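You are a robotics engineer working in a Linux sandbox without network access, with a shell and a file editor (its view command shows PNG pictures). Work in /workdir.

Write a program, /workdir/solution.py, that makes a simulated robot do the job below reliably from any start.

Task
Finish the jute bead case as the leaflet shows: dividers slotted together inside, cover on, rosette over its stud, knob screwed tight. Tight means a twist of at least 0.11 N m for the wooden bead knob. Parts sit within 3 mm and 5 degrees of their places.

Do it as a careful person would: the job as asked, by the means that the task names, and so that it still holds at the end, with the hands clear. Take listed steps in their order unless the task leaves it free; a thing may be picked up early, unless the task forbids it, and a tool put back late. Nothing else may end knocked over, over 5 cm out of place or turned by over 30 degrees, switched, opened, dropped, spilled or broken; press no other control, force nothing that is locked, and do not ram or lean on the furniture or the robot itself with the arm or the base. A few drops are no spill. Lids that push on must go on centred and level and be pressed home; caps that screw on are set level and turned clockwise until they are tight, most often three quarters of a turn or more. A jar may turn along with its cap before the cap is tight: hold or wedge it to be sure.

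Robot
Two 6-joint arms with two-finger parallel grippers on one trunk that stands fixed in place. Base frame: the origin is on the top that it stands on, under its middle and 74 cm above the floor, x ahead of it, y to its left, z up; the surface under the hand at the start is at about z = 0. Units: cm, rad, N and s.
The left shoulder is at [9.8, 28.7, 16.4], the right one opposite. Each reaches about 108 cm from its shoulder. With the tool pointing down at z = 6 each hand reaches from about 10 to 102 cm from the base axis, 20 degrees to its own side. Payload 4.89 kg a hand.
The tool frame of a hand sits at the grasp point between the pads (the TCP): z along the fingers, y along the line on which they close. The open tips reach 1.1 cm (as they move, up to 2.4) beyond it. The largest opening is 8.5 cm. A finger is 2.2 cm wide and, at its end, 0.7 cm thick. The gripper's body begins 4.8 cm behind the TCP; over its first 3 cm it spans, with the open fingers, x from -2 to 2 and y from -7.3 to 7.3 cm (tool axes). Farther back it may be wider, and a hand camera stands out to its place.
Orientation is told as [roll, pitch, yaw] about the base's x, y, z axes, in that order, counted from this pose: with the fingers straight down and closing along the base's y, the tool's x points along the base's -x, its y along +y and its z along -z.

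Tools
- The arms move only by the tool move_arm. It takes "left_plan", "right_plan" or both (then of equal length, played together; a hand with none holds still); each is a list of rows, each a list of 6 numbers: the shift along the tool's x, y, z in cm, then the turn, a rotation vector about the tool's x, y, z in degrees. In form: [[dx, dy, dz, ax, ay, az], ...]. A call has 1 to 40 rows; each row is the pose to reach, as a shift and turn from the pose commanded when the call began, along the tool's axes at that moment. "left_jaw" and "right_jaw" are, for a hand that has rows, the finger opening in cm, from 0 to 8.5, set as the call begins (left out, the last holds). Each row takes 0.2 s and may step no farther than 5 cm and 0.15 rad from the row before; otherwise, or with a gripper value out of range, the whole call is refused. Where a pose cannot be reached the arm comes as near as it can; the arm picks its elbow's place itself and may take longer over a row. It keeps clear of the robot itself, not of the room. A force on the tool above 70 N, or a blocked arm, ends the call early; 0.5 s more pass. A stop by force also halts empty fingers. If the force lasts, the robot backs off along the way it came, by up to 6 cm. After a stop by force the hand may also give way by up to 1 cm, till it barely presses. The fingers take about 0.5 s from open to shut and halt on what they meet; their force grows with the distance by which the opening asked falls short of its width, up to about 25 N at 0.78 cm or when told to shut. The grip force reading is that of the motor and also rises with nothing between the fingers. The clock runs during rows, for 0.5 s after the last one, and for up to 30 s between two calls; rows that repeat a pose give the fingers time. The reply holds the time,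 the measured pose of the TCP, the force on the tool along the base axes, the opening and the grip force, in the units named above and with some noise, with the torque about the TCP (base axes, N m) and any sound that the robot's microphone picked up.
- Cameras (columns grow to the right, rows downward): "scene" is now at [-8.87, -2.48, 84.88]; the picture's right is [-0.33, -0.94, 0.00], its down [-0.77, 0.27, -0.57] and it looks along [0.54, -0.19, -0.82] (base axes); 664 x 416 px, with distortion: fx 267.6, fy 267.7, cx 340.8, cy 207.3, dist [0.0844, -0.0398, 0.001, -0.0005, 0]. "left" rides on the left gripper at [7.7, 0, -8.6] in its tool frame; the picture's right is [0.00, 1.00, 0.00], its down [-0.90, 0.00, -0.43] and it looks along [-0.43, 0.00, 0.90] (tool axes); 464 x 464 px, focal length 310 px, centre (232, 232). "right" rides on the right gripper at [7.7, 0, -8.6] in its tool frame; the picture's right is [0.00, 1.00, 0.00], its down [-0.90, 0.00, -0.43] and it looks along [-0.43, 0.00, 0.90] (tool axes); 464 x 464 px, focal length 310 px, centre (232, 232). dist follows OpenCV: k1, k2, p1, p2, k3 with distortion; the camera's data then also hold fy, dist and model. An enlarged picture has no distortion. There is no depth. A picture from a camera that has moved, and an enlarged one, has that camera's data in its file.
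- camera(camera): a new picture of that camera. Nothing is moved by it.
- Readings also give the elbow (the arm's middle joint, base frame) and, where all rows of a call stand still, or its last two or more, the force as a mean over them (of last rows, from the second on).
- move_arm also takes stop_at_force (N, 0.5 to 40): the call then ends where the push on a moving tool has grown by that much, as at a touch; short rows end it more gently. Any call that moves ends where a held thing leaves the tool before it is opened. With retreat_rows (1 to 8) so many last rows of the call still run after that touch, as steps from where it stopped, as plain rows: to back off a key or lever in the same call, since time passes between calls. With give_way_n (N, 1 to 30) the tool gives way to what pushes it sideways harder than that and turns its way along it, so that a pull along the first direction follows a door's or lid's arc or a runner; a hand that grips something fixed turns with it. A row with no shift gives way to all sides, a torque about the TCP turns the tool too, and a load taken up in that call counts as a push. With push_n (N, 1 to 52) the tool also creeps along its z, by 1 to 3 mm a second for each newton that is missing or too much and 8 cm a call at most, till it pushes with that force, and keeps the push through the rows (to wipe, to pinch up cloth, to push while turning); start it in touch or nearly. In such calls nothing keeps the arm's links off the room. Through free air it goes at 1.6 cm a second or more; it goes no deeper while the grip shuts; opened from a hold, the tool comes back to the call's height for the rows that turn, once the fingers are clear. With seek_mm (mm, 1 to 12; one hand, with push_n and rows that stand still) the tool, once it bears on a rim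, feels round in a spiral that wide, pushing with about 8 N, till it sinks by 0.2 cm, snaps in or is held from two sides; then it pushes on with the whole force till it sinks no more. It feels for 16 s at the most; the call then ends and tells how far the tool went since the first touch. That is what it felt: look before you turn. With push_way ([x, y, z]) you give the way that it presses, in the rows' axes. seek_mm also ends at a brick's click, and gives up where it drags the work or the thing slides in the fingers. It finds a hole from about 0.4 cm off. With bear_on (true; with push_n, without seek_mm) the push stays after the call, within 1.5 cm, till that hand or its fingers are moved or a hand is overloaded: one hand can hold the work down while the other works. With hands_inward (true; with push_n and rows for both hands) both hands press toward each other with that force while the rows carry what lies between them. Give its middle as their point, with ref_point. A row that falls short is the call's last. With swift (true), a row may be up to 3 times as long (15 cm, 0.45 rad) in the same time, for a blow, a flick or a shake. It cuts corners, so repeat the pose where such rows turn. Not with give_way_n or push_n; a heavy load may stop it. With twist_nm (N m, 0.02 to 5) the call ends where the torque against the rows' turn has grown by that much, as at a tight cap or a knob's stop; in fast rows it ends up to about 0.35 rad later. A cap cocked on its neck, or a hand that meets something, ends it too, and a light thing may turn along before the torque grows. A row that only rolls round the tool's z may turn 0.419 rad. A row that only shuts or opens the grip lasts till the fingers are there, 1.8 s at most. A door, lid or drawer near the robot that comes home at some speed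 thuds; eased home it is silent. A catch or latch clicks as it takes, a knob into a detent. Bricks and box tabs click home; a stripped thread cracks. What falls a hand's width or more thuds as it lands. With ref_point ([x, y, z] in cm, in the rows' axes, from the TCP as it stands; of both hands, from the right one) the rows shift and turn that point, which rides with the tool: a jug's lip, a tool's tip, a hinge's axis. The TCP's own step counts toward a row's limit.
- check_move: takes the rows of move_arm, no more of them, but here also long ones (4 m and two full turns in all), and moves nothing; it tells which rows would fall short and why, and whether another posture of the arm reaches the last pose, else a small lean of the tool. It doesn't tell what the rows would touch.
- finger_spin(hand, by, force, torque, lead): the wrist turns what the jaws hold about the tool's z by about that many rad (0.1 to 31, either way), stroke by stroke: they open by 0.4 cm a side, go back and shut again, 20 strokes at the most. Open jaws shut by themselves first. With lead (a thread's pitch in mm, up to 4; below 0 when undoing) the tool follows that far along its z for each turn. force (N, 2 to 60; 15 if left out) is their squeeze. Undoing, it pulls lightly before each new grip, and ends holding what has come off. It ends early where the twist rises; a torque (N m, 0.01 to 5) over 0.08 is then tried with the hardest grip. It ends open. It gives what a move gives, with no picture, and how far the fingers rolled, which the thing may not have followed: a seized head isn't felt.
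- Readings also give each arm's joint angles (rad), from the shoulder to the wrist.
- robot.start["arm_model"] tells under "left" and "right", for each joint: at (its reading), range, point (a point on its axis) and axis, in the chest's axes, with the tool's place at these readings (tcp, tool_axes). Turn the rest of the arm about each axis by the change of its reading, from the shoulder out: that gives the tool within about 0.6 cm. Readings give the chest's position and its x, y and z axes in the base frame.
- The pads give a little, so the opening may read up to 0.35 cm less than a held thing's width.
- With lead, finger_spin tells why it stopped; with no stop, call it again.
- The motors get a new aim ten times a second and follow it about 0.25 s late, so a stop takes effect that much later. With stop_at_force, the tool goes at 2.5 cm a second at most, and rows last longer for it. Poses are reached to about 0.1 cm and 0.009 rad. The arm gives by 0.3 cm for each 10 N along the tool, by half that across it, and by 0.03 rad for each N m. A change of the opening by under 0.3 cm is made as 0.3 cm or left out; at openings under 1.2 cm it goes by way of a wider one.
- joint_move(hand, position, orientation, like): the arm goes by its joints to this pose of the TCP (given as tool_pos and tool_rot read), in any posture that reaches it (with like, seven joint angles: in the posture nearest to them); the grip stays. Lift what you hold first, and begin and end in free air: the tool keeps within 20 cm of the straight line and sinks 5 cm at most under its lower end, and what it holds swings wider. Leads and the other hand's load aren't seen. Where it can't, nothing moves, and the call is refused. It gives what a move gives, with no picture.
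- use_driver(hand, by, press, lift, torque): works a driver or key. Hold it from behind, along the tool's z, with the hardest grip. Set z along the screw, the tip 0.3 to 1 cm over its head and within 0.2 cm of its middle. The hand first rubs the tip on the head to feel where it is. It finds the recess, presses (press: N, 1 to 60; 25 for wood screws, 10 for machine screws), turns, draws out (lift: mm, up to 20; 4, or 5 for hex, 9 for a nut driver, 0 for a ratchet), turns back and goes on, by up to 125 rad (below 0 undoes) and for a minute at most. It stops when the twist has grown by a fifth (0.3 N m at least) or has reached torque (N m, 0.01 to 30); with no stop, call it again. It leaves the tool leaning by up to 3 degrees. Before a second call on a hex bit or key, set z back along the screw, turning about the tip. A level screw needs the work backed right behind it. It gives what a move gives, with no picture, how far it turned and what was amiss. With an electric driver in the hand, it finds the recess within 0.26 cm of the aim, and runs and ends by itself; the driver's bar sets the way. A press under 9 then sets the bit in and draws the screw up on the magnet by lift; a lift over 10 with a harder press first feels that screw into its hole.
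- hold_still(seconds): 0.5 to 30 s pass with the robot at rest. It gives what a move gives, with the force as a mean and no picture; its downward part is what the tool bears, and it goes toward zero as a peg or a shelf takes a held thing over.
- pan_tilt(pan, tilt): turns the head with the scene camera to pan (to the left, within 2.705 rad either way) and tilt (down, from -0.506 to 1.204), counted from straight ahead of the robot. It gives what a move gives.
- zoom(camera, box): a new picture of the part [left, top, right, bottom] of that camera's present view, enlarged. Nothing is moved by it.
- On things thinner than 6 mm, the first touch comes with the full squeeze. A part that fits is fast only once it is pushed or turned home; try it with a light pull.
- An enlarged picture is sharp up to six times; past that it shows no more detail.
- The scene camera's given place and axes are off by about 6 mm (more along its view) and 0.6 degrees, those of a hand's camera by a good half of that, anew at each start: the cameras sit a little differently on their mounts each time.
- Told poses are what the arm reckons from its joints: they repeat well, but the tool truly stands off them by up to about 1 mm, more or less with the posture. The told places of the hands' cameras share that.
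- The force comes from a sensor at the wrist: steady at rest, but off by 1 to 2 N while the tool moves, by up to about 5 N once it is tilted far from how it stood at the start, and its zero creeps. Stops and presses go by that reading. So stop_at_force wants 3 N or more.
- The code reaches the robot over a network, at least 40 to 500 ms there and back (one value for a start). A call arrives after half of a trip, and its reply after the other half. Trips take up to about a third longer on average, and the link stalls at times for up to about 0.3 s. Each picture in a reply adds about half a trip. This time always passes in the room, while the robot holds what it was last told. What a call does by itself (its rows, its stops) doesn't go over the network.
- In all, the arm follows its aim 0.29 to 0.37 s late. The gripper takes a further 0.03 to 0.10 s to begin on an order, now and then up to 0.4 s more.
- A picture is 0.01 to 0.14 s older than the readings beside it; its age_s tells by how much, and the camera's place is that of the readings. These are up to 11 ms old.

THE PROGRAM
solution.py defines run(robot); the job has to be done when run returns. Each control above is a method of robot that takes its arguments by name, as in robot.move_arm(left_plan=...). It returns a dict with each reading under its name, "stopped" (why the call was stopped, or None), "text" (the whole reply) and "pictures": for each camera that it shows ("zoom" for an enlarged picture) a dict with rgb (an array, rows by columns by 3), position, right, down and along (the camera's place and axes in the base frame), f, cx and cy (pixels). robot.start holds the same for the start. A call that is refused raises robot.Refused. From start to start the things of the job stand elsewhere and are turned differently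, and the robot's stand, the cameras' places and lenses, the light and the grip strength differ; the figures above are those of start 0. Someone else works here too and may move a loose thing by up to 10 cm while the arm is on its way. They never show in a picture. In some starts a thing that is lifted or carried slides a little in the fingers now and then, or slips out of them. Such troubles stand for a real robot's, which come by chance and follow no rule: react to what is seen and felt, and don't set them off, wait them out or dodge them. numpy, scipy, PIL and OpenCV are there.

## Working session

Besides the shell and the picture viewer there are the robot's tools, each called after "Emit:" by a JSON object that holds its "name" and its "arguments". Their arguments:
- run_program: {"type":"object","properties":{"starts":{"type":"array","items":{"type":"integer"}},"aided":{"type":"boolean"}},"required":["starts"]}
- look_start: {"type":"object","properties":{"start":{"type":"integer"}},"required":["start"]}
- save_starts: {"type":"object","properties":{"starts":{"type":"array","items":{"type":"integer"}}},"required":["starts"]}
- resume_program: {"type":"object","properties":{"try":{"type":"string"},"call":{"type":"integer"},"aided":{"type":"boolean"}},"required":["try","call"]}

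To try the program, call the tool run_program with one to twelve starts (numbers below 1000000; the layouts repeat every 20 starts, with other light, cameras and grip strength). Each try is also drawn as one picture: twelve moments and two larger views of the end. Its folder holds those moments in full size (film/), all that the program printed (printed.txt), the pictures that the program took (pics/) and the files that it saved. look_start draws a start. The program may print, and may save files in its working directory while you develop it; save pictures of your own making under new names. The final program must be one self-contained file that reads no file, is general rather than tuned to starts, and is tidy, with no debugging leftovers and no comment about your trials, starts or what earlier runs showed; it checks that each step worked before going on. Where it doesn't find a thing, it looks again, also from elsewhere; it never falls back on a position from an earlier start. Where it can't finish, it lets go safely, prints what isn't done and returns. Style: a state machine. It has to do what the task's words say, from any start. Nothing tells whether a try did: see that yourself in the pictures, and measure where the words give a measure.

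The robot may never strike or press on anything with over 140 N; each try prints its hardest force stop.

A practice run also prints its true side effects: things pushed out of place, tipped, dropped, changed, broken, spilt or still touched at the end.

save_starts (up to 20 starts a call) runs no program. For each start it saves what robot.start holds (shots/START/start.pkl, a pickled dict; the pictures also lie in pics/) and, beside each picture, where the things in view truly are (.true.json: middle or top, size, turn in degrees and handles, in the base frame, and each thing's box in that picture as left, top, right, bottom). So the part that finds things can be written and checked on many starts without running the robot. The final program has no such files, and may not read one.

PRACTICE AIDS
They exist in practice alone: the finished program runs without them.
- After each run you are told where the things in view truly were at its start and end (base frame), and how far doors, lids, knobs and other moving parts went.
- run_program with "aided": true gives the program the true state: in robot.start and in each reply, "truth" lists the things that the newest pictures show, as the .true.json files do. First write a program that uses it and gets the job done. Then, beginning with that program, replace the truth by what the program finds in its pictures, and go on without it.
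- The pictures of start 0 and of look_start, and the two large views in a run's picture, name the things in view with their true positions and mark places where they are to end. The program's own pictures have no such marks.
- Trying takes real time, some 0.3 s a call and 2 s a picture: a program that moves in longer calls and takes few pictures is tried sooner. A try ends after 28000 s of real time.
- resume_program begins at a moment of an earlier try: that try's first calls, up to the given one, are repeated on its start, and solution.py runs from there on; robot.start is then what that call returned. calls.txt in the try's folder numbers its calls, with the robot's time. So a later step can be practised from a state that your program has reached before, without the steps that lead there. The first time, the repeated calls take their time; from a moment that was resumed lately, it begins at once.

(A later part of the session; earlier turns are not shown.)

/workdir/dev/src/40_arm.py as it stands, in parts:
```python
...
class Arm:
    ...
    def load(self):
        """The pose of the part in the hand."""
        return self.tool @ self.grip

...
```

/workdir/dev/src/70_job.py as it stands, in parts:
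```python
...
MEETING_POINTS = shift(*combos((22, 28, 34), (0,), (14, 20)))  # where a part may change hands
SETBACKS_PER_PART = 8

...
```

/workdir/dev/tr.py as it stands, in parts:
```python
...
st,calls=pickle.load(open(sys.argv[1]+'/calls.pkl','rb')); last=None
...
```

```bash
cd /workdir; cat dev/src/60_search.py; cat dev/build.sh; ls dev; ls runs/043_start51
```

```text
# --------------------------------------------------------------------- looking for things

def level_poses(xs, ys, z, yaws):
    x, y, yaw = combos(xs, ys, yaws)
    return shift(x, y, z) @ turn(Z, yaw)


def varied(poses, radius, grain):
    """The indices of the poses that differ from all earlier ones by about the grain."""
    keys = np.hstack([poses[:, :3, 3], radius / 2 * poses[:, :3, 2]]) / grain
    return np.sort(np.unique(np.rint(keys), axis=0, return_index=True)[1])


def most_likely(shape, shots, seeds, blur, count=400):
    """The seeds that a quick look with a few of the shape's edges favours."""
    return seeds[np.argsort(-scores(shape.thinned(50), shots, seeds, blur))[:count]]


def variants(shape, poses):
    """Poses that are easily mistaken for these: close by, turned over, or slid along."""
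    flipped = np.concatenate([poses, poses @ turn(X, 180)])
    found = [scatter(poses, leeway(0.2, 5), 100), flipped]
    if shape.sides:
        found.append((flipped[:, None] @ shift(np.arange(-7, 7, 0.25))).reshape(-1, 4, 4))
    return np.concatenate(found)


def resting_fits(cell, part, shots, seeds):
    """The distinct fits of a part that lies among the known things; the best comes first."""
    shape = part.kind.shape
    seeds = most_likely(shape, shots, seeds[cell.may_rest(part, seeds, 0.5)], 0.25, 3000)
    seeds = seeds[varied(seeds, shape.radius, 0.4)[:600]]
    fits = best_fits(shape, shots, seeds, leeway(0.6, 15), 0.25, 60)
    for polish in (True, False):
        poses = np.reshape([fit.pose for fit in fits], (-1, 4, 4))
        possible = cell.may_rest(part, poses, 0.3)
        fits, poses = list(itertools.compress(fits, possible)), poses[possible]
        fits = [fits[index] for index in varied(poses, shape.radius, 1.5)[:6]]
        if polish:
            for fit in list(fits):
                fits += best_fits(shape, shots, variants(shape, fit.pose[None]), leeway(0.4, 10),
                                  0.1, 8)
            fits.sort(key=lambda fit: -fit.score)
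    return fits


def grounded(cell, part, shots, pose):
    """The pose, fitted anew at the height at which the part rests on what is under it."""
    shape = replace(part.kind.shape, roughness=0.1)
    poses = scatter(pose, leeway((0.1, 0.1, 0.3), 2.5), 3000)
    poses = poses[clearance(poses[:, None] @ shape.boxes, cell.things([part]), 0) > -0.1]
    if not len(poses) or abs(poses[:, 2, 3].min() + 0.08 - pose[2, 3]) > 0.45:
        return pose
    resting = shift(z=0.08) @ poses[poses[:, 2, 3].argmin()]
    return fit_near(shape, shots, resting, leeway((0.25, 0.25, 0.01), 3), 300).pose


def register(shot, shape, pose):
    """Correct the camera's pose by a thing whose pose is known; gives that thing's fit."""
    fit = fit_near(shape, [shot], pose, leeway(0.15, 0.1), 200)
    if fit.seen and fit.expected[0] > 20:
        shot.camera = pose @ inv(fit.pose) @ shot.camera
    return fit


def best_level(shape, shots, seeds, blur):
    """The best fits of a thing that stands level, from a grid of seeds."""
    play = leeway((2 * blur, 2 * blur, 0.05), (0.1, 0.1, 4))
    return best_fits(shape, shots, most_likely(shape, shots, seeds, blur), play, blur)


def mounted(shots, mount):
    for shot in shots:
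        shot.camera = shot.told @ mount
    return shots


def reconcile(views, board):
    """The camera's mount and the board's pose that agree best with these views of the case."""
    guess = frame((*board[:2, 3], 0), board[:3, :3])
    spread = np.array([0.5] * 3 + [0.008] * 3 + [2, 2, 0.03, 0.001, 0.001, 0.1])

    def poses(x):
        return from_step(x[:6]), nudged(guess, x[6:])

    def misfit(x):
        mount, board = poses(x)
        return np.concatenate([root @ difference(told @ mount @ seen, board)
                               for told, seen, root in views] + [x / spread])

    return poses(least_squares(misfit, np.zeros(12)).x)


def calibrate(shots, board):
    """The camera's true place on its mount, and the board's pose, from views of the case.

    The rim's edges are easily mistaken for each other, so at first any view may be left out.
    """
    mount = np.eye(4)
    for play, tries, count in ((leeway(0.8, (1, 1, 2)), 2000, 3), (leeway(0.1, 0.3), 600, 4)):
        fits = [(shot, fit_near(CASE, [shot], board, play, tries)) for shot in mounted(shots, mount)]
        views = [(shot.told, inv(shot.camera) @ fit.pose, np.linalg.cholesky(fit.information).T)
                 for shot, fit in fits if fit.support > 0.75 and fit.expected[0] > 50]
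        if len(views) < 3:
            raise Setback("the case was not seen well enough to calibrate a camera")
        choices = itertools.combinations(views, min(count, len(views)))
        mount, board = max((reconcile(some, board) for some in choices),
                           key=lambda it: scores(CASE, mounted(shots, it[0]), it[1][None], 0.07))
    return mount, board


def colour_cast(shots, board):
    """How far a camera's colours are off, going by the grey board beside the case."""
    points = carry(board, rectangle(26, 18, BOARD_TOP, 0)[:, :3])
    pixels = [(shot, shot.project(points[shot.sees(points)])[0].astype(int)) for shot in shots]
    greys = np.vstack([shot.colours[at[:, 1], at[:, 0]] for shot, at in pixels])
    return np.median(greys, 0) * (0, 1, 1)


def red_spots(shot, shape, count=4):
    """Where lines of sight to things of this size and reddish colour meet the surface behind."""
    height, width = shot.depth.shape
    radius = shape.boxes[0, 0, 0]
    redness = cv2.GaussianBlur(shot.colours[..., 1] - 0.3 * shot.unlike(shape.colour), (0, 0), 2)
    u, v = 2 * np.float32(np.meshgrid(np.arange(width), np.arange(height)))
    size = np.float32(radius * shot.f / shot.depth)

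    def around(scale):
        return np.sort([cv2.remap(redness, u + size * float(scale * np.cos(a)),
                                  v + size * float(scale * np.sin(a)), cv2.INTER_LINEAR,
                                  borderMode=cv2.BORDER_REPLICATE)
                        for a in np.arange(10) * np.pi / 5], 0)

    contrast = cv2.GaussianBlur(around(0.6)[2:].mean(0) - around(1.6)[-3], (0, 0), 1.5)
    points = shot.eye + shot.rays(np.dstack([u, v])) * shot.depth[..., None]
    contrast[(points[..., 2] > 11) | (shot.depth > 100)] = 0
    spots = []
    for _ in range(count):
        at = np.unravel_index(contrast.argmax(), contrast.shape)
        if contrast[at] > 0.06:
            spots.append(points[at])
        contrast[np.hypot(u - u[at], v - v[at]) < 2 * size[at]] = 0
    return spots


def round_poses(shape, shots):
    """Poses of a red round part at the spots in the shots, with its axis any way."""
    rng, seeds, radius = np.random.default_rng(0), [NO_BOXES], shape.boxes[0, 0, 0]
    for shot in shots:
        for point in red_spots(shot, shape):
            back = unit(shot.eye - point)
            centres = (point + np.outer(rng.uniform(0.2, 2.0, 900) / max(back[2], 0.5), back)
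                       + rng.normal(size=(900, 3)) * 0.12 * radius)
            axes = unit(rng.normal(size=(900, 3)) * (1, 1, radius ** 2 / 1.4))
            seeds.append(frame(centres, rotation(swing(Z, axes))))
    return np.concatenate(seeds)


def straight_edges(shape, shots):
    """The ends of straight edges in space, from the segments that pairs of shots share."""
    runs = [(shot.eye, shot.rays(shot.edge_map(shape).segments())) for shot in shots]
    found = [np.zeros((0, 2, 3))]
    for (eye, rays), (other_eye, other_rays) in itertools.combinations(runs, 2):
        i, j = np.indices((len(rays), len(other_rays))).reshape(2, -1)
        eyes, pairs = np.array([eye, other_eye]), np.stack([rays[i], other_rays[j]], 1)
        planes = unit(np.cross(pairs[:, ::-1, 0], pairs[:, ::-1, 1]))
        slant = np.einsum("nsek,nsk->nse", pairs, planes)
        depth = np.sum((eyes[::-1] - eyes) * planes, -1)[..., None] / (slant + 1e-12)
        ends = (eyes[:, None] + depth[..., None] * pairs).reshape(-1, 4, 3)
        along = np.cross(planes[:, 0], planes[:, 1])
        reach = np.einsum("nek,nk->ne", ends, unit(along))
        spans = np.sort(reach.reshape(-1, 2, 2))
        shared = spans[..., 1].min(1) - spans[..., 0].max(1)
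        good = ((norm(along, axis=1) > 0.15) & (shared > 2) & (shared > 0.3 * np.ptp(reach, axis=1))
                & (depth > 5).all((1, 2)) & (np.abs(ends[..., 2] - 6) < 6.6).all(1))
        outer = np.stack([reach.argmin(1), reach.argmax(1)], 1)
        found.append(np.take_along_axis(ends, outer[..., None], 1)[good])
    return np.concatenate(found)


def flat_poses(shape, shots, count=250):
    """Poses that lay a side of the shape along one of the straight edges that the shots show."""
    ends = straight_edges(shape, shots)
    if not len(ends):
        return NO_BOXES
    lengths = norm(ends[:, 1] - ends[:, 0], axis=1)
    lines = frame(ends.mean(1), rotation(swing(X, unit(ends[:, 1] - ends[:, 0]))))
    rod = Shape(line(-1.5 * X, 1.5 * X, Z, -Z, 0.3), NO_BOXES, shape.contrasts)
    merit = scores(rod, shots, lines, 0.1) * lengths ** 0.3 * (lengths < 2.2 * shape.radius)
    best = np.argsort(-merit)[:count]
    seeds = []
    for (side, length), end in itertools.product(shape.sides, (-0.5, 0, 0.5)):
        placed = lines[best] @ shift(end * (length - lengths[best]))
        seeds.append(placed[:, None] @ turn(X, np.arange(0, 360, 9)) @ inv(side))
    return np.reshape(seeds, (-1, 4, 4))
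#!/bin/sh
# build.sh final | dev [extra hook file]
cd /workdir
if [ "$1" = final ]; then cat dev/src/*.py > solution.py; else cat dev/src/*.py dev/wrap.py $2 > solution.py; fi
python3 -m pyflakes solution.py 2>/dev/null | head; python3 -c "import ast;ast.parse(open('solution.py').read())"
base.py
brief.sh
brief2.sh
build.sh
c1.py
c2.py
c3.py
cal1.py
cal2.py
cal3.py
cal_grab.py
cv1.py
d1.py
d2.py
d3.py
d4.py
d5.py
d6.py
ev.py
ex1.py
ex10.py
ex2.py
ex3.py
ex4.py
ex5.py
ex6.py
ex7.py
ex8.py
ex9.py
f1.py
f2.py
g1.py
g2.py
geo.py
grab.py
hook_case.py
hook_drop.py
hook_rack.py
jumps.py
k1.py
k2.py
k3.py
k4.py
lib.py
log.sh
mount1.pkl
mounts.pkl
moves.py
neg.py
r1.py
r2.py
r3.py
replay.py
rest.py
rest2.py
resume.py
sb.sh
sheet.py
snap.py
sq.py
src
story.py
t1.py
t2.py
tr.py
v1.py
v2.py
v3.py
v4.py
wrap.py
calls.pkl
calls.txt
film
film.png
log.txt
pics
printed.txt
snap.pkl
solution.py
```

```bash
cd /workdir; sed -n 305,352p dev/src/70_job.py; cat dev/wrap.py; cat dev/resume.py; cat dev/replay.py
```

```text
                    or not len(self.placings(taker, grasp.grip, grasp.opening))):
                continue
            upright = frame(axes=rotation(swing(unit(tools[:, :3, 2].sum(0)), -Z)))
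            poses = np.concatenate(MEETING_POINTS[:, None] @ ANY_TURN @ upright)
            giving, taking = poses @ tools[0], poses @ tools[1]
            room = np.min([cell.gaps(giver, giving, gripper_boxes(opening), [part], True),
                           cell.gaps(taker, taking, gripper_boxes(grasp.opening), [part], True),
                           clearance(giver.posture(giving)[0], taker.posture(taking)[0], 4) - 2], 0)
            costs = (8 * giver.crossing(giving) + giver.strain(giving) + taker.strain(taking)
                     + poses[:, 2, 3] / 10 - np.maximum(room, 0))
            if (room > 1).any():
                yield poses[np.where(room > 1, costs, np.inf).argmin()], grasp

    def grasps(self, arm):
        """The grasps for which this arm has room, the easiest first."""
        cell, part = self.cell, self.part
        grasps = part.kind.grasps_at(part.pose)
        tools = part.pose @ np.array([grasp.tool for grasp in grasps])
        costs = [grasp.cost for grasp in grasps] + lean_of(tools) / 12 + arm.strain(tools)
        for index in np.argsort(costs):
            grasp = grasps[index]
            way = part.pose @ grasp.way
            if lean_of(way[0]) < STEEPEST and all(
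                    cell.gaps(arm, poses, gripper_boxes(opening), [part], True).min() > 0
                    for poses, opening in ((way, grasp.opening), (way[-1:], grasp.width),
                                           (way[0] @ BACK_OFF[1:], grasp.opening))):
                yield grasp

    def reach(self):
        """Bring a hand to a grasp that lets it place the part, or pass it on, or at least shift it."""
        cell, part = self.cell, self.part
        arms = cell.nearest_first(part.pose[:3, 3])
        tests = ((lambda *hold: len(self.placings(*hold)), 40),
                 (lambda *hold: next(self.handovers(*hold), None), 3))
        for (test, count), arm in itertools.product(tests, arms):
            useful = (grasp for grasp in self.grasps(arm)
                      if test(arm, grasp.grip, grasp.opening))
            if self.approach(arm, part.pose, list(itertools.islice(useful, count))):
                return self.close
        for arm in arms:
            from_above = sorted(self.grasps(arm), key=lambda grasp: round(grasp.tool[2, 2], 2))
            if self.approach(arm, part.pose, from_above[::len(from_above) // 40 + 1]):
                return self.close
        for twin in cell.twins(part):
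            if part.pose[2, 2] < 0.99 < twin.pose[2, 2]:
                part.pose, twin.pose = twin.pose, part.pose  # the one in its rack goes first
                return self.find
        return self.shove


# ===================== DEV WRAPPER =====================
import pickle as _pk, sys as _sys, time as _time, traceback as _tb, contextlib as _cl
np.set_printoptions(precision=2,suppress=True,linewidth=220)
class _Rec:
    def __init__(s,robot): s._r=robot; s.start=robot.start; s.Refused=robot.Refused; s.calls=[]; s.last=robot.start; s.truth=robot.start.get('truth'); s.t=0
    def __getattr__(s,name):
        def call(**kw):
            hook=globals().get('_before')
            if hook: hook(s,name,kw)
            try: r=getattr(s._r,name)(**kw)
            except s.Refused as e:
                s.calls.append((name,kw,str(e))); print('   REFUSED',name,e); raise
            s.calls.append((name,kw,{k:({c:{a:b for a,b in p.items() if a!='rgb'} for c,p in v.items()} if k=='pictures' else v) for k,v in r.items()}))
            s.truth=r.get('truth',s.truth); s.t=r.get('t',s.t)
            if name not in('camera','zoom','check_move'):
                ex=[l for l in r['text'].split('\n') if not l.startswith(('t:','left_','right_','chest','head','left joints','right joints','stops so far'))]
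                h=kw.get('hand') or ('left' if 'left_plan' in kw else 'right')
                if ex or r['stopped']: print(f'   #{len(s.calls)}',name,h,r[h+'_tool_pos'],'F',r[h+'_wrist_force'],'w',r[h+'_gripper_width'],r['stopped'] or '',' | '.join(ex)[:160].replace('the force on the tool changed by as much as was asked; commanded pose now lies on the row\'s line','touch'))
            elif name=='check_move' and 'every row' not in r['text']: print(f'   #{len(s.calls)} check',r['text'][:110].replace('\n',' '))
            return r
        return call
_REC=None; _FITS=[]; _SNAP=[]
def _snap(j,nm):
    c=j.cell; ix=lambda p:None if p is None else c.parts.index(p); g=lambda x:x and dict(vars(x))
    return _pk.dumps(dict(n=len(_REC.calls),state=nm,board=c.board,leaflet=c.leaflet,parts=[(p.pose,p.near,p.done) for p in c.parts],part=ix(j.part),arm=j.arm and c.arms.index(j.arm),grasp=g(j.grasp),goal=j.goal,
      arms=[dict(mount=a.mount,cast=a.cast,aim=a.aim,jaw=a.jaw,tool=a.tool,width=a.width,part=ix(a.part),grip=a.grip,grasp=g(a.grasp),least_width=a.least_width) for a in c.arms]))
def _restore(j,s):
    c=j.cell; P=lambda i:None if i is None else c.parts[i]; G=lambda d:d and Grasp(**{k:d[k] if k in d else d["tool"][None] if k=="way" else inv(d["tool"]) for k in Grasp.__dataclass_fields__})
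    c.board,c.leaflet=s['board'],s['leaflet']
    for p,v in zip(c.parts,s['parts']): p.pose,p.near,p.done=v
    for a,d in zip(c.arms,s['arms']): vars(a).update(d); a.part=P(d['part']); a.grasp=G(d['grasp'])
    j.part,j.arm,j.grasp,j.goal=P(s['part']),None if s['arm'] is None else c.arms[s['arm']],G(s['grasp']),s['goal']
    return getattr(j,s['state'])
def _name(shape):
    for n,s in (('long',LONG.shape),('short',SHORT.shape),('cover',COVER),('rosette',ROSETTE),('knob',KNOB),('jute',CASE),('leaflet',LEAFLET),('stud',STUD)):
        if shape is s or (shape.boxes is s.boxes and len(s.boxes)): return n
    return '?'
def _err(n,pose):
    c=pose[:3,3]+pose[:3,2]*{'cover':1.6,'stud':1.6,'jute':3.5,'leaflet':13.3}.get(n,0)+pose[:3,0]*{'leaflet':9.5}.get(n,0)
    T=[t for t in (_REC.truth or []) if {'stud':'cover','jute':'jute bead case'}.get(n,n) in t['name']]
    s=f'{c} tilt {degrees_between(pose[:3,2],Z):.1f} yaw {np.degrees(np.arctan2(pose[1,0],pose[0,0])):.1f}'
    if T:
        t=min(T,key=lambda t:norm(c-t['centre'])); s+=f"  ERR {c-t['centre']} true tilt {t['tilt']} yaw {t['yaw']:.0f}"
    return s
def _note(tag,shape,shots,f):
    n=_name(shape)
    print(f'   #{len(_REC.calls)} f{len(_FITS)} {tag} {n} x{len(shots)}',f'sup {f.support:.2f} st {f.stained:.2f} {np.round(f.found).astype(int)}/{np.round(f.expected).astype(int)}{"" if f.seen else " UNSEEN"} sc {f.score:.0f} {_err(n,f.pose)}' if f else None)
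    hook=globals().get('_onfit')
    if hook: hook(len(_FITS),tag,shape,shots,f)
    _FITS.append(None)
def _patch():
    g=globals()
    fn=g['fit_near']
    def fit_near(shape,shots,*a,**k):
        f=fn(shape,shots,*a,**k); who=_sys._getframe(1).f_code.co_name
        if who=='<genexpr>': who=_sys._getframe(2).f_code.co_name
        if who not in('calibrate','<listcomp>','register'): _note(who,shape,shots,f)
        return f
    g['fit_near']=fit_near
    bl=g['best_level']
    def best_level(shape,shots,*a,**k):
        f=bl(shape,shots,*a,**k); _note('level',shape,shots,f[0]); return f
    g['best_level']=best_level
    cal=g['calibrate']
    def calibrate(shots,board):
        m,b=cal(shots,board); s=to_step(m); print('   mount',len(shots),s[:3],np.degrees(s[3:]),'board',_err('jute',b)); return m,b
    g['calibrate']=calibrate
    cc=g['colour_cast']
    def colour_cast(*a):
        c=cc(*a); print('   cast',c); return c
    g['colour_cast']=colour_cast
    sp=Job.spot
    def spot(self,part,shots,*a,**k):
        f=sp(self,part,shots,*a,**k); _note('spot '+str([int(g.score) for g in f]),part.kind.shape,shots,f[0] if f else None); return f
    Job.spot=spot
    for nm,f in list(vars(Job).items()):
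        if callable(f) and nm in _STATES:
            def mk(f,nm):
                def w(self):
                    print(f'[{nm}] {self.part.kind.name if self.part else ""} #{len(_REC.calls)} t={_REC.t} cpu={_time.process_time()-_T0:.0f}')
                    _SNAP.append(_snap(self,nm))
                    hook=globals().get('_onstate')
                    return (hook and hook(self,nm)) or f(self)
                return w
            setattr(Job,nm,mk(f,nm))
_STATES='survey calibrate take_stock find search reach close note_drop carry_over align insert release check screw finish give_up hand_over press shove review unscrew make_way set_down'.split()
_run=run
def run(robot):
    global _REC,_T0
    _T0=_time.process_time(); _REC=_Rec(robot); _patch()
    if '_RESUME' in globals():
        st,snap=_pk.loads(_RESUME)
        for p in st['pictures'].values(): p['rgb']=np.zeros((464,464,3),np.uint8)
        _REC.start=st; first=Job.survey
        def survey(self): Job.survey=first; return _restore(self,snap)
        Job.survey=survey
    with open('log.txt','w',buffering=1) as f, _cl.redirect_stdout(f):
        try: _run(_REC)
        except Exception: _tb.print_exc(file=f)
    st={k:({c:{a:b for a,b in p.items() if a!='rgb'} for c,p in v.items()} if k=='pictures' else v) for k,v in _REC.start.items()}
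    _pk.dump(_SNAP,open('snap.pkl','wb'))
    _pk.dump((st,_REC.calls),open('calls.pkl','wb'))
    L=open('log.txt').read().split('\n')
    print('setbacks',sum(l.startswith('Setback') for l in L),'|',[l for l in L if l][-1][:150])
"""resume.py RUN STATE PARTINDEX [nth] [hookfile]: build solution.py to resume at that state; prints the call number"""
import sys,pickle,os,subprocess
sys.path.insert(0,'/workdir/dev')
run,state,part=sys.argv[1:4]; nth=int(sys.argv[4]) if len(sys.argv)>4 else 0
if not os.path.exists(run+'/snap.pkl'): sys.exit('no snap')
snaps=[pickle.loads(s) for s in pickle.load(open(run+'/snap.pkl','rb'))]
st,calls=pickle.load(open(run+'/calls.pkl','rb'))
s=[x for x in snaps if x['state']==state and x['part']==int(part)][nth]
off=sum(1 for l in open(run+'/calls.txt') if l[0].isdigit())-len(calls)
open('/tmp/hook_res.py','w').write('_RESUME='+repr(pickle.dumps((st,s)))+'\n'+(open(sys.argv[5]).read() if len(sys.argv)>5 else ''))
subprocess.run(['/workdir/dev/build.sh','dev','/tmp/hook_res.py']); print('resume',run,'call',s['n']+off,'(offset',off,')')
"""replay.py RUN [--cur] [fit numbers to draw...]; replays a recorded run, saving chosen fits to /tmp/fit_N.pkl and pics/a.png"""
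import re,sys,os,glob,pickle,types,numpy as np,cv2
sys.path.insert(0,'/workdir/dev')
import lib
class End(BaseException): pass
class Fake:
    class Refused(Exception): pass
    def __init__(s,run):
        s.run=run; st,s.calls=pickle.load(open(run+'/calls.pkl','rb')); s.n=0; s.files=sorted((f for f in glob.glob(run+'/pics/*.png') if re.match(r'\d+_(left|right|zoom|scene).png',os.path.basename(f)) and not os.path.basename(f).startswith('000')),key=lambda f:int(os.path.basename(f).split('_')[0])); s.start=s.fill(st,0)
    def fill(s,r,n):
        r=dict(r); r['pictures']={c:dict(p,rgb=cv2.imread(s.files.pop(0))[...,::-1].copy() if n else np.zeros((464,464,3),np.uint8)) for c,p in r.get('pictures',{}).items()}; return r
    def __getattr__(s,name):
        def call(**kw):
            if s.n>=len(s.calls) or s.calls[s.n][0]!=name: print('REPLAY ENDS at',s.n,name); raise End
            r=s.calls[s.n][2]; s.n+=1
            if isinstance(r,str): raise s.Refused(r)
            return s.fill(r,s.n)
        return call
def replay(run,cur=False,onfit=None,onstate=None):
    run=os.path.abspath(run)
    src=lib.source()+open('/workdir/dev/wrap.py').read() if cur else open(run+'/solution.py').read()
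    tmp='/tmp/rp%d'%os.getpid(); os.makedirs(tmp,exist_ok=True); open(tmp+'/sol_rp.py','w').write(src); sys.path.insert(0,tmp); sys.modules.pop('sol_rp',None); sys.dont_write_bytecode=True
    import sol_rp as m
    if onfit: m._onfit=onfit
    if onstate:
        old=getattr(m,'_onstate',None); m._onstate=lambda j,n: onstate(j,n) or (old and old(j,n))
    cwd=os.getcwd(); os.chdir(tmp)
    try: m.run(Fake(run))
    except End: pass
    finally: os.chdir(cwd)
    return m
if __name__=='__main__':
    want=[int(a) for a in sys.argv[2:] if a.isdigit()]; ims=[]
    def onfit(i,tag,shape,shots,f):
        if i in want:
            for s in shots:
                im=lib.overlay(s,[(shape,f.pose)] if f else []); cv2.putText(im,f'f{i} {tag}',(3,14),0,.5,(255,255,0)); ims.append(im)
            if i==max(want): raise End
    replay(sys.argv[1],'--cur' in sys.argv,onfit)
    if ims: lib.save(ims,'pics/a.png',4)
```

```bash
cd /workdir; cat > /tmp/c.py <<'E'
import pickle,sys
import numpy as np
c=pickle.load(open(sys.argv[1]+'/calls.pkl','rb'))
print(type(c),len(c))
for i,x in enumerate(c[int(sys.argv[2]):int(sys.argv[3])]):
    print(type(x), [type(y) for y in x] if isinstance(x,(tuple,list)) else list(x)[:20])
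    break
E
python3 /tmp/c.py runs/043_start51 0 3; cat dev/tr.py; python3 dev/tr.py runs/043_start51 short | head -20
```

```text
<class 'tuple'> 2
<class 'dict'> ['stopped', 'text', 't', 'left_tool_pos', 'left_tool_rot', 'left_wrist_force', 'left_torque', 'left_gripper_width', 'left_grasp_force', 'left_joint angles', 'left_elbow', 'right_tool_pos', 'right_tool_rot', 'right_wrist_force', 'right_torque', 'right_gripper_width', 'right_grasp_force', 'right_joint angles', 'right_elbow', 'chest position']
"""tr.py RUN NAME [from]: where a thing truly was, call by call (changes only)"""
import sys,pickle,numpy as np
st,calls=pickle.load(open(sys.argv[1]+'/calls.pkl','rb')); last=None
for i,(n,kw,r) in enumerate(calls,1):
    if isinstance(r,str) or i<int((sys.argv+[0])[3]): continue
    T=[(t['centre'],t['tilt'],round(t['yaw'])) for t in r.get('truth',[]) if sys.argv[2] in t['name']]
    if T and T!=last: print(i,n,r.get('t'),T,'L',r.get('left_tool_pos'),'R',r.get('right_tool_pos')); last=T
1 check_move None [([32.7, -3.4, 5.1], 3, 0), ([32.6, 30.5, 8.7], 1, 0), ([32.7, 36.0, 2.8], 0, 0)] L None R None
2 move_arm 703.3 [([32.7, -3.4, 5.1], 3, 0), ([32.7, 30.5, 8.7], 1, 0), ([32.7, 36.0, 2.8], 0, 0)] L [32.46, 30.53, 12.3] R [38.3, -20.39, 24.03]
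4 move_arm 706.9 [([32.7, -3.4, 5.1], 3, 0), ([36.2, 35.7, 30.3], 1, 0), ([32.7, 36.0, 2.8], 0, 0)] L [35.99, 35.75, 33.9] R [38.31, -20.4, 24.02]
6 move_arm 711.7 [([32.7, -3.4, 5.1], 3, 0), ([16.4, 19.8, 2.9], 0, -30), ([32.7, 36.0, 2.8], 0, 0)] L [16.16, 19.86, 6.61] R [38.31, -20.4, 24.02]
7 move_arm 713.5 [([32.7, -3.4, 5.1], 3, 0), ([16.4, 19.8, 1.9], 0, -30), ([32.7, 36.0, 2.8], 0, 0)] L [16.18, 19.88, 5.6] R [38.32, -20.41, 24.02]
8 move_arm 715.5 [([32.7, -3.4, 5.1], 3, 0), ([16.3, 19.8, 1.9], 0, -30), ([32.7, 36.0, 2.8], 0, 0)] L [16.17, 19.88, 5.6] R [38.31, -20.4, 24.02]
27 move_arm 748.8 [([32.7, -3.4, 5.1], 3, 0), ([16.3, 19.7, 1.9], 0, -30), ([32.7, 36.0, 2.8], 0, 0)] L [16.39, 19.71, 4.63] R [38.31, -20.4, 24.02]
28 move_arm 750.9 [([32.7, -3.4, 5.1], 3, 0), ([16.3, 19.7, 8.7], 0, -30), ([32.7, 36.0, 2.8], 0, 0)] L [16.4, 19.71, 11.45] R [38.31, -20.4, 24.02]
30 move_arm 754.4 [([32.7, -3.4, 5.1], 3, 0), ([32.6, 0.5, 8.8], 0, 0), ([32.7, 36.0, 2.8], 0, 0)] L [32.6, 0.46, 11.58] R [38.31, -20.4, 24.02]
32 move_arm 761.5 [([32.7, -3.4, 5.1], 3, 0), ([32.6, 0.5, 8.9], 0, 0), ([32.7, 36.0, 2.8], 0, 0)] L [32.61, 0.46, 11.58] R [38.21, -15.19, 15.33]
36 move_arm 766.7 [([32.7, -3.4, 5.1], 3, 0), ([32.6, 0.6, 8.8], 1, 0), ([32.7, 36.0, 2.8], 0, 0)] L [32.61, 0.54, 11.55] R [38.2, -15.19, 15.33]
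37 move_arm 771.7 [([32.7, -3.5, 5.1], 3, 1), ([32.6, 0.6, 3.4], 1, 0), ([32.7, 36.0, 2.8], 0, 0)] L [32.62, 0.52, 6.09] R [38.2, -15.19, 15.33]
38 move_arm 773.7 [([32.7, -3.5, 5.1], 3, 1), ([32.6, 0.6, 3.3], 0, 0), ([32.7, 36.0, 2.8], 0, 0)] L [32.61, 0.52, 6.08] R [38.2, -15.19, 15.33]
```

```bash
cd /workdir; head -12 runs/043_start51/log.txt | cut -c1-220; python3 dev/tr.py runs/042_start51 short 330 | head -12 | cut -c1-220; cat dev/snap.py
```

```text
[carry_over] short divider #0 t=0 cpu=0
[hand_over] short divider #4 t=706.9 cpu=0
[set_down] short divider #4 t=706.9 cpu=0
   #7 move_arm left [16.18, 19.88, 5.6] F [-0.1, -0.9, -0.2] w 0.27 stopped in row 5 (left hand): the force on the tool changed by as much as was asked; the commanded pose now lies on the row's line, as far along as the 
[review] short divider #9 t=717.3 cpu=1
   #15 f0 review jute x2 sup 0.99 st 0.00 [93 84]/[130 126] sc 125 [32.67  0.52  3.53] tilt 0.0 yaw 90.3  ERR [ 0.07 -0.08  0.03] true tilt 0 yaw -90
[find] short divider #15 t=725.0 cpu=2
   #21 f1 spot [63, 19] short x2 sup 1.03 st 0.00 [45 45]/[62 62] sc 64 [16.4  19.71  1.92] tilt 0.1 yaw 150.2  ERR [ 0.1  -0.09  0.02] true tilt 0 yaw -30
   #21 f2 grounded short x2 sup 1.17 st 0.00 [52 50]/[62 62] sc 67 [16.39 19.71  1.89] tilt 0.1 yaw 150.3  ERR [ 0.09 -0.09 -0.01] true tilt 0 yaw -30
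[reach] short divider #21 t=735.2 cpu=3
[close] short divider #23 t=741.8 cpu=3
   #24 f3 close short x1 sup 1.25 st 0.00 [46]/[53] sc 36 [16.37 19.7   1.89] tilt 0.1 yaw 150.2  ERR [ 0.07 -0.1  -0.01] true tilt 0 yaw -30
330 zoom None [([32.5, -3.3, 3.3], 0, 0), ([16.0, 20.0, 1.9], 1, -30), ([32.5, 36.0, 2.8], 0, 0)] L None R None
350 move_arm 760.3 [([32.5, -3.3, 3.3], 0, 0), ([16.0, 20.0, 8.7], 1, -30), ([32.5, 36.0, 2.8], 0, 0)] L [16.02, 19.99, 11.42] R [32.55, -3.32, 11.09]
351 check_move None [([32.5, -3.3, 3.3], 0, 0), ([16.0, 19.9, 8.7], 1, -30), ([32.5, 36.0, 2.8], 0, 0)] L None R None
362 move_arm 767.8 [([32.5, -3.3, 3.3], 0, 0), ([36.0, 35.7, 30.2], 0, 0), ([32.5, 36.0, 2.8], 0, 0)] L [35.96, 35.7, 32.98] R [32.55, -3.32, 11.09]
364 move_arm 772.7 [([32.5, -3.3, 3.3], 0, 0), ([16.0, 19.9, 3.9], 0, -30), ([32.5, 36.0, 2.8], 0, 0)] L [15.99, 19.98, 6.63] R [32.56, -3.32, 11.09]
365 move_arm 775.2 [([32.5, -3.3, 3.3], 0, 0), ([16.0, 20.0, 1.9], 0, -30), ([32.5, 36.0, 2.8], 0, 0)] L [15.99, 19.97, 4.64] R [32.56, -3.33, 11.09]
388 move_arm 818.6 [([32.5, -3.3, 3.3], 0, 0), ([16.0, 19.9, 1.9], 0, -30), ([32.5, 36.0, 2.8], 0, 0)] L [15.98, 19.94, 4.66] R [32.55, -3.32, 11.09]
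389 move_arm 820.7 [([32.5, -3.3, 3.3], 0, 0), ([16.0, 19.9, 8.7], 0, -30), ([32.5, 36.0, 2.8], 0, 0)] L [15.99, 19.91, 11.44] R [32.55, -3.32, 11.09]
401 move_arm 828.0 [([32.5, -3.3, 3.3], 0, 0), ([35.9, 35.7, 30.3], 0, 0), ([32.5, 36.0, 2.8], 0, 0)] L [35.87, 35.72, 33.07] R [32.56, -3.32, 11.09]
403 move_arm 832.9 [([32.5, -3.3, 3.3], 0, 0), ([15.9, 20.0, 4.0], 0, -30), ([32.5, 36.0, 2.8], 0, 0)] L [15.96, 19.97, 6.72] R [32.56, -3.32, 11.09]
404 move_arm 835.2 [([32.5, -3.3, 3.3], 0, 0), ([15.9, 20.0, 1.9], 0, -30), ([32.5, 36.0, 2.8], 0, 0)] L [15.93, 19.98, 4.66] R [32.56, -3.32, 11.09]
405 move_arm 837.1 [([32.5, -3.3, 3.3], 0, 0), ([15.9, 20.0, 1.9], 1, -30), ([32.5, 36.0, 2.8], 0, 0)] L [15.93, 19.98, 4.65] R [32.56, -3.32, 11.09]
"""job_at(RUN,STATE,PART,nth): a Job restored from a snapshot, with a robot that always arrives"""
import sys,pickle,numpy as np
sys.path.insert(0,'/workdir/dev')
import lib
class Stop(BaseException): pass
def job_at(run,state,part,nth=0):
    open('/tmp/sol_snap.py','w').write(lib.source()+open('/workdir/dev/wrap.py').read()); sys.path.insert(0,'/tmp'); sys.dont_write_bytecode=True
    import sol_snap as m
    st,calls=pickle.load(open(run+'/calls.pkl','rb'))
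    for p in st['pictures'].values(): p['rgb']=np.zeros((464,464,3),np.uint8)
    class R:
        start=st
        class Refused(Exception): pass
        def check_move(s,**k): return dict(text='every row is in reach')
        def __getattr__(s,n): raise Stop(n)
    j=m.Job(R()); s=[x for x in map(pickle.loads,pickle.load(open(run+'/snap.pkl','rb'))) if x['state']==state and x['part']==part][nth]
    m._restore(j,s)
    def follow(a,poses,jaw=None,**o):
        a.tool=a.aim=poses[-1]
        if jaw is not None: a.width=a.jaw=jaw
        print('   move',a.side,len(poses),'->',a.tool[:3,3],'lean %.0f'%m.lean_of(a.tool)); return True
    m.Arm.follow=follow
    return m,jException ignored on flushing sys.stdout:
BrokenPipeError: [Errno 32] Broken pipe
```

```bash
cd /workdir; sed -i 's/^SETBACKS_PER_PART = 8/SETBACKS_PER_PART = 12/' dev/src/70_job.py; dev/build.sh dev; cp -r dev/src /tmp/src_ctx3
```

```text
(no output)
```

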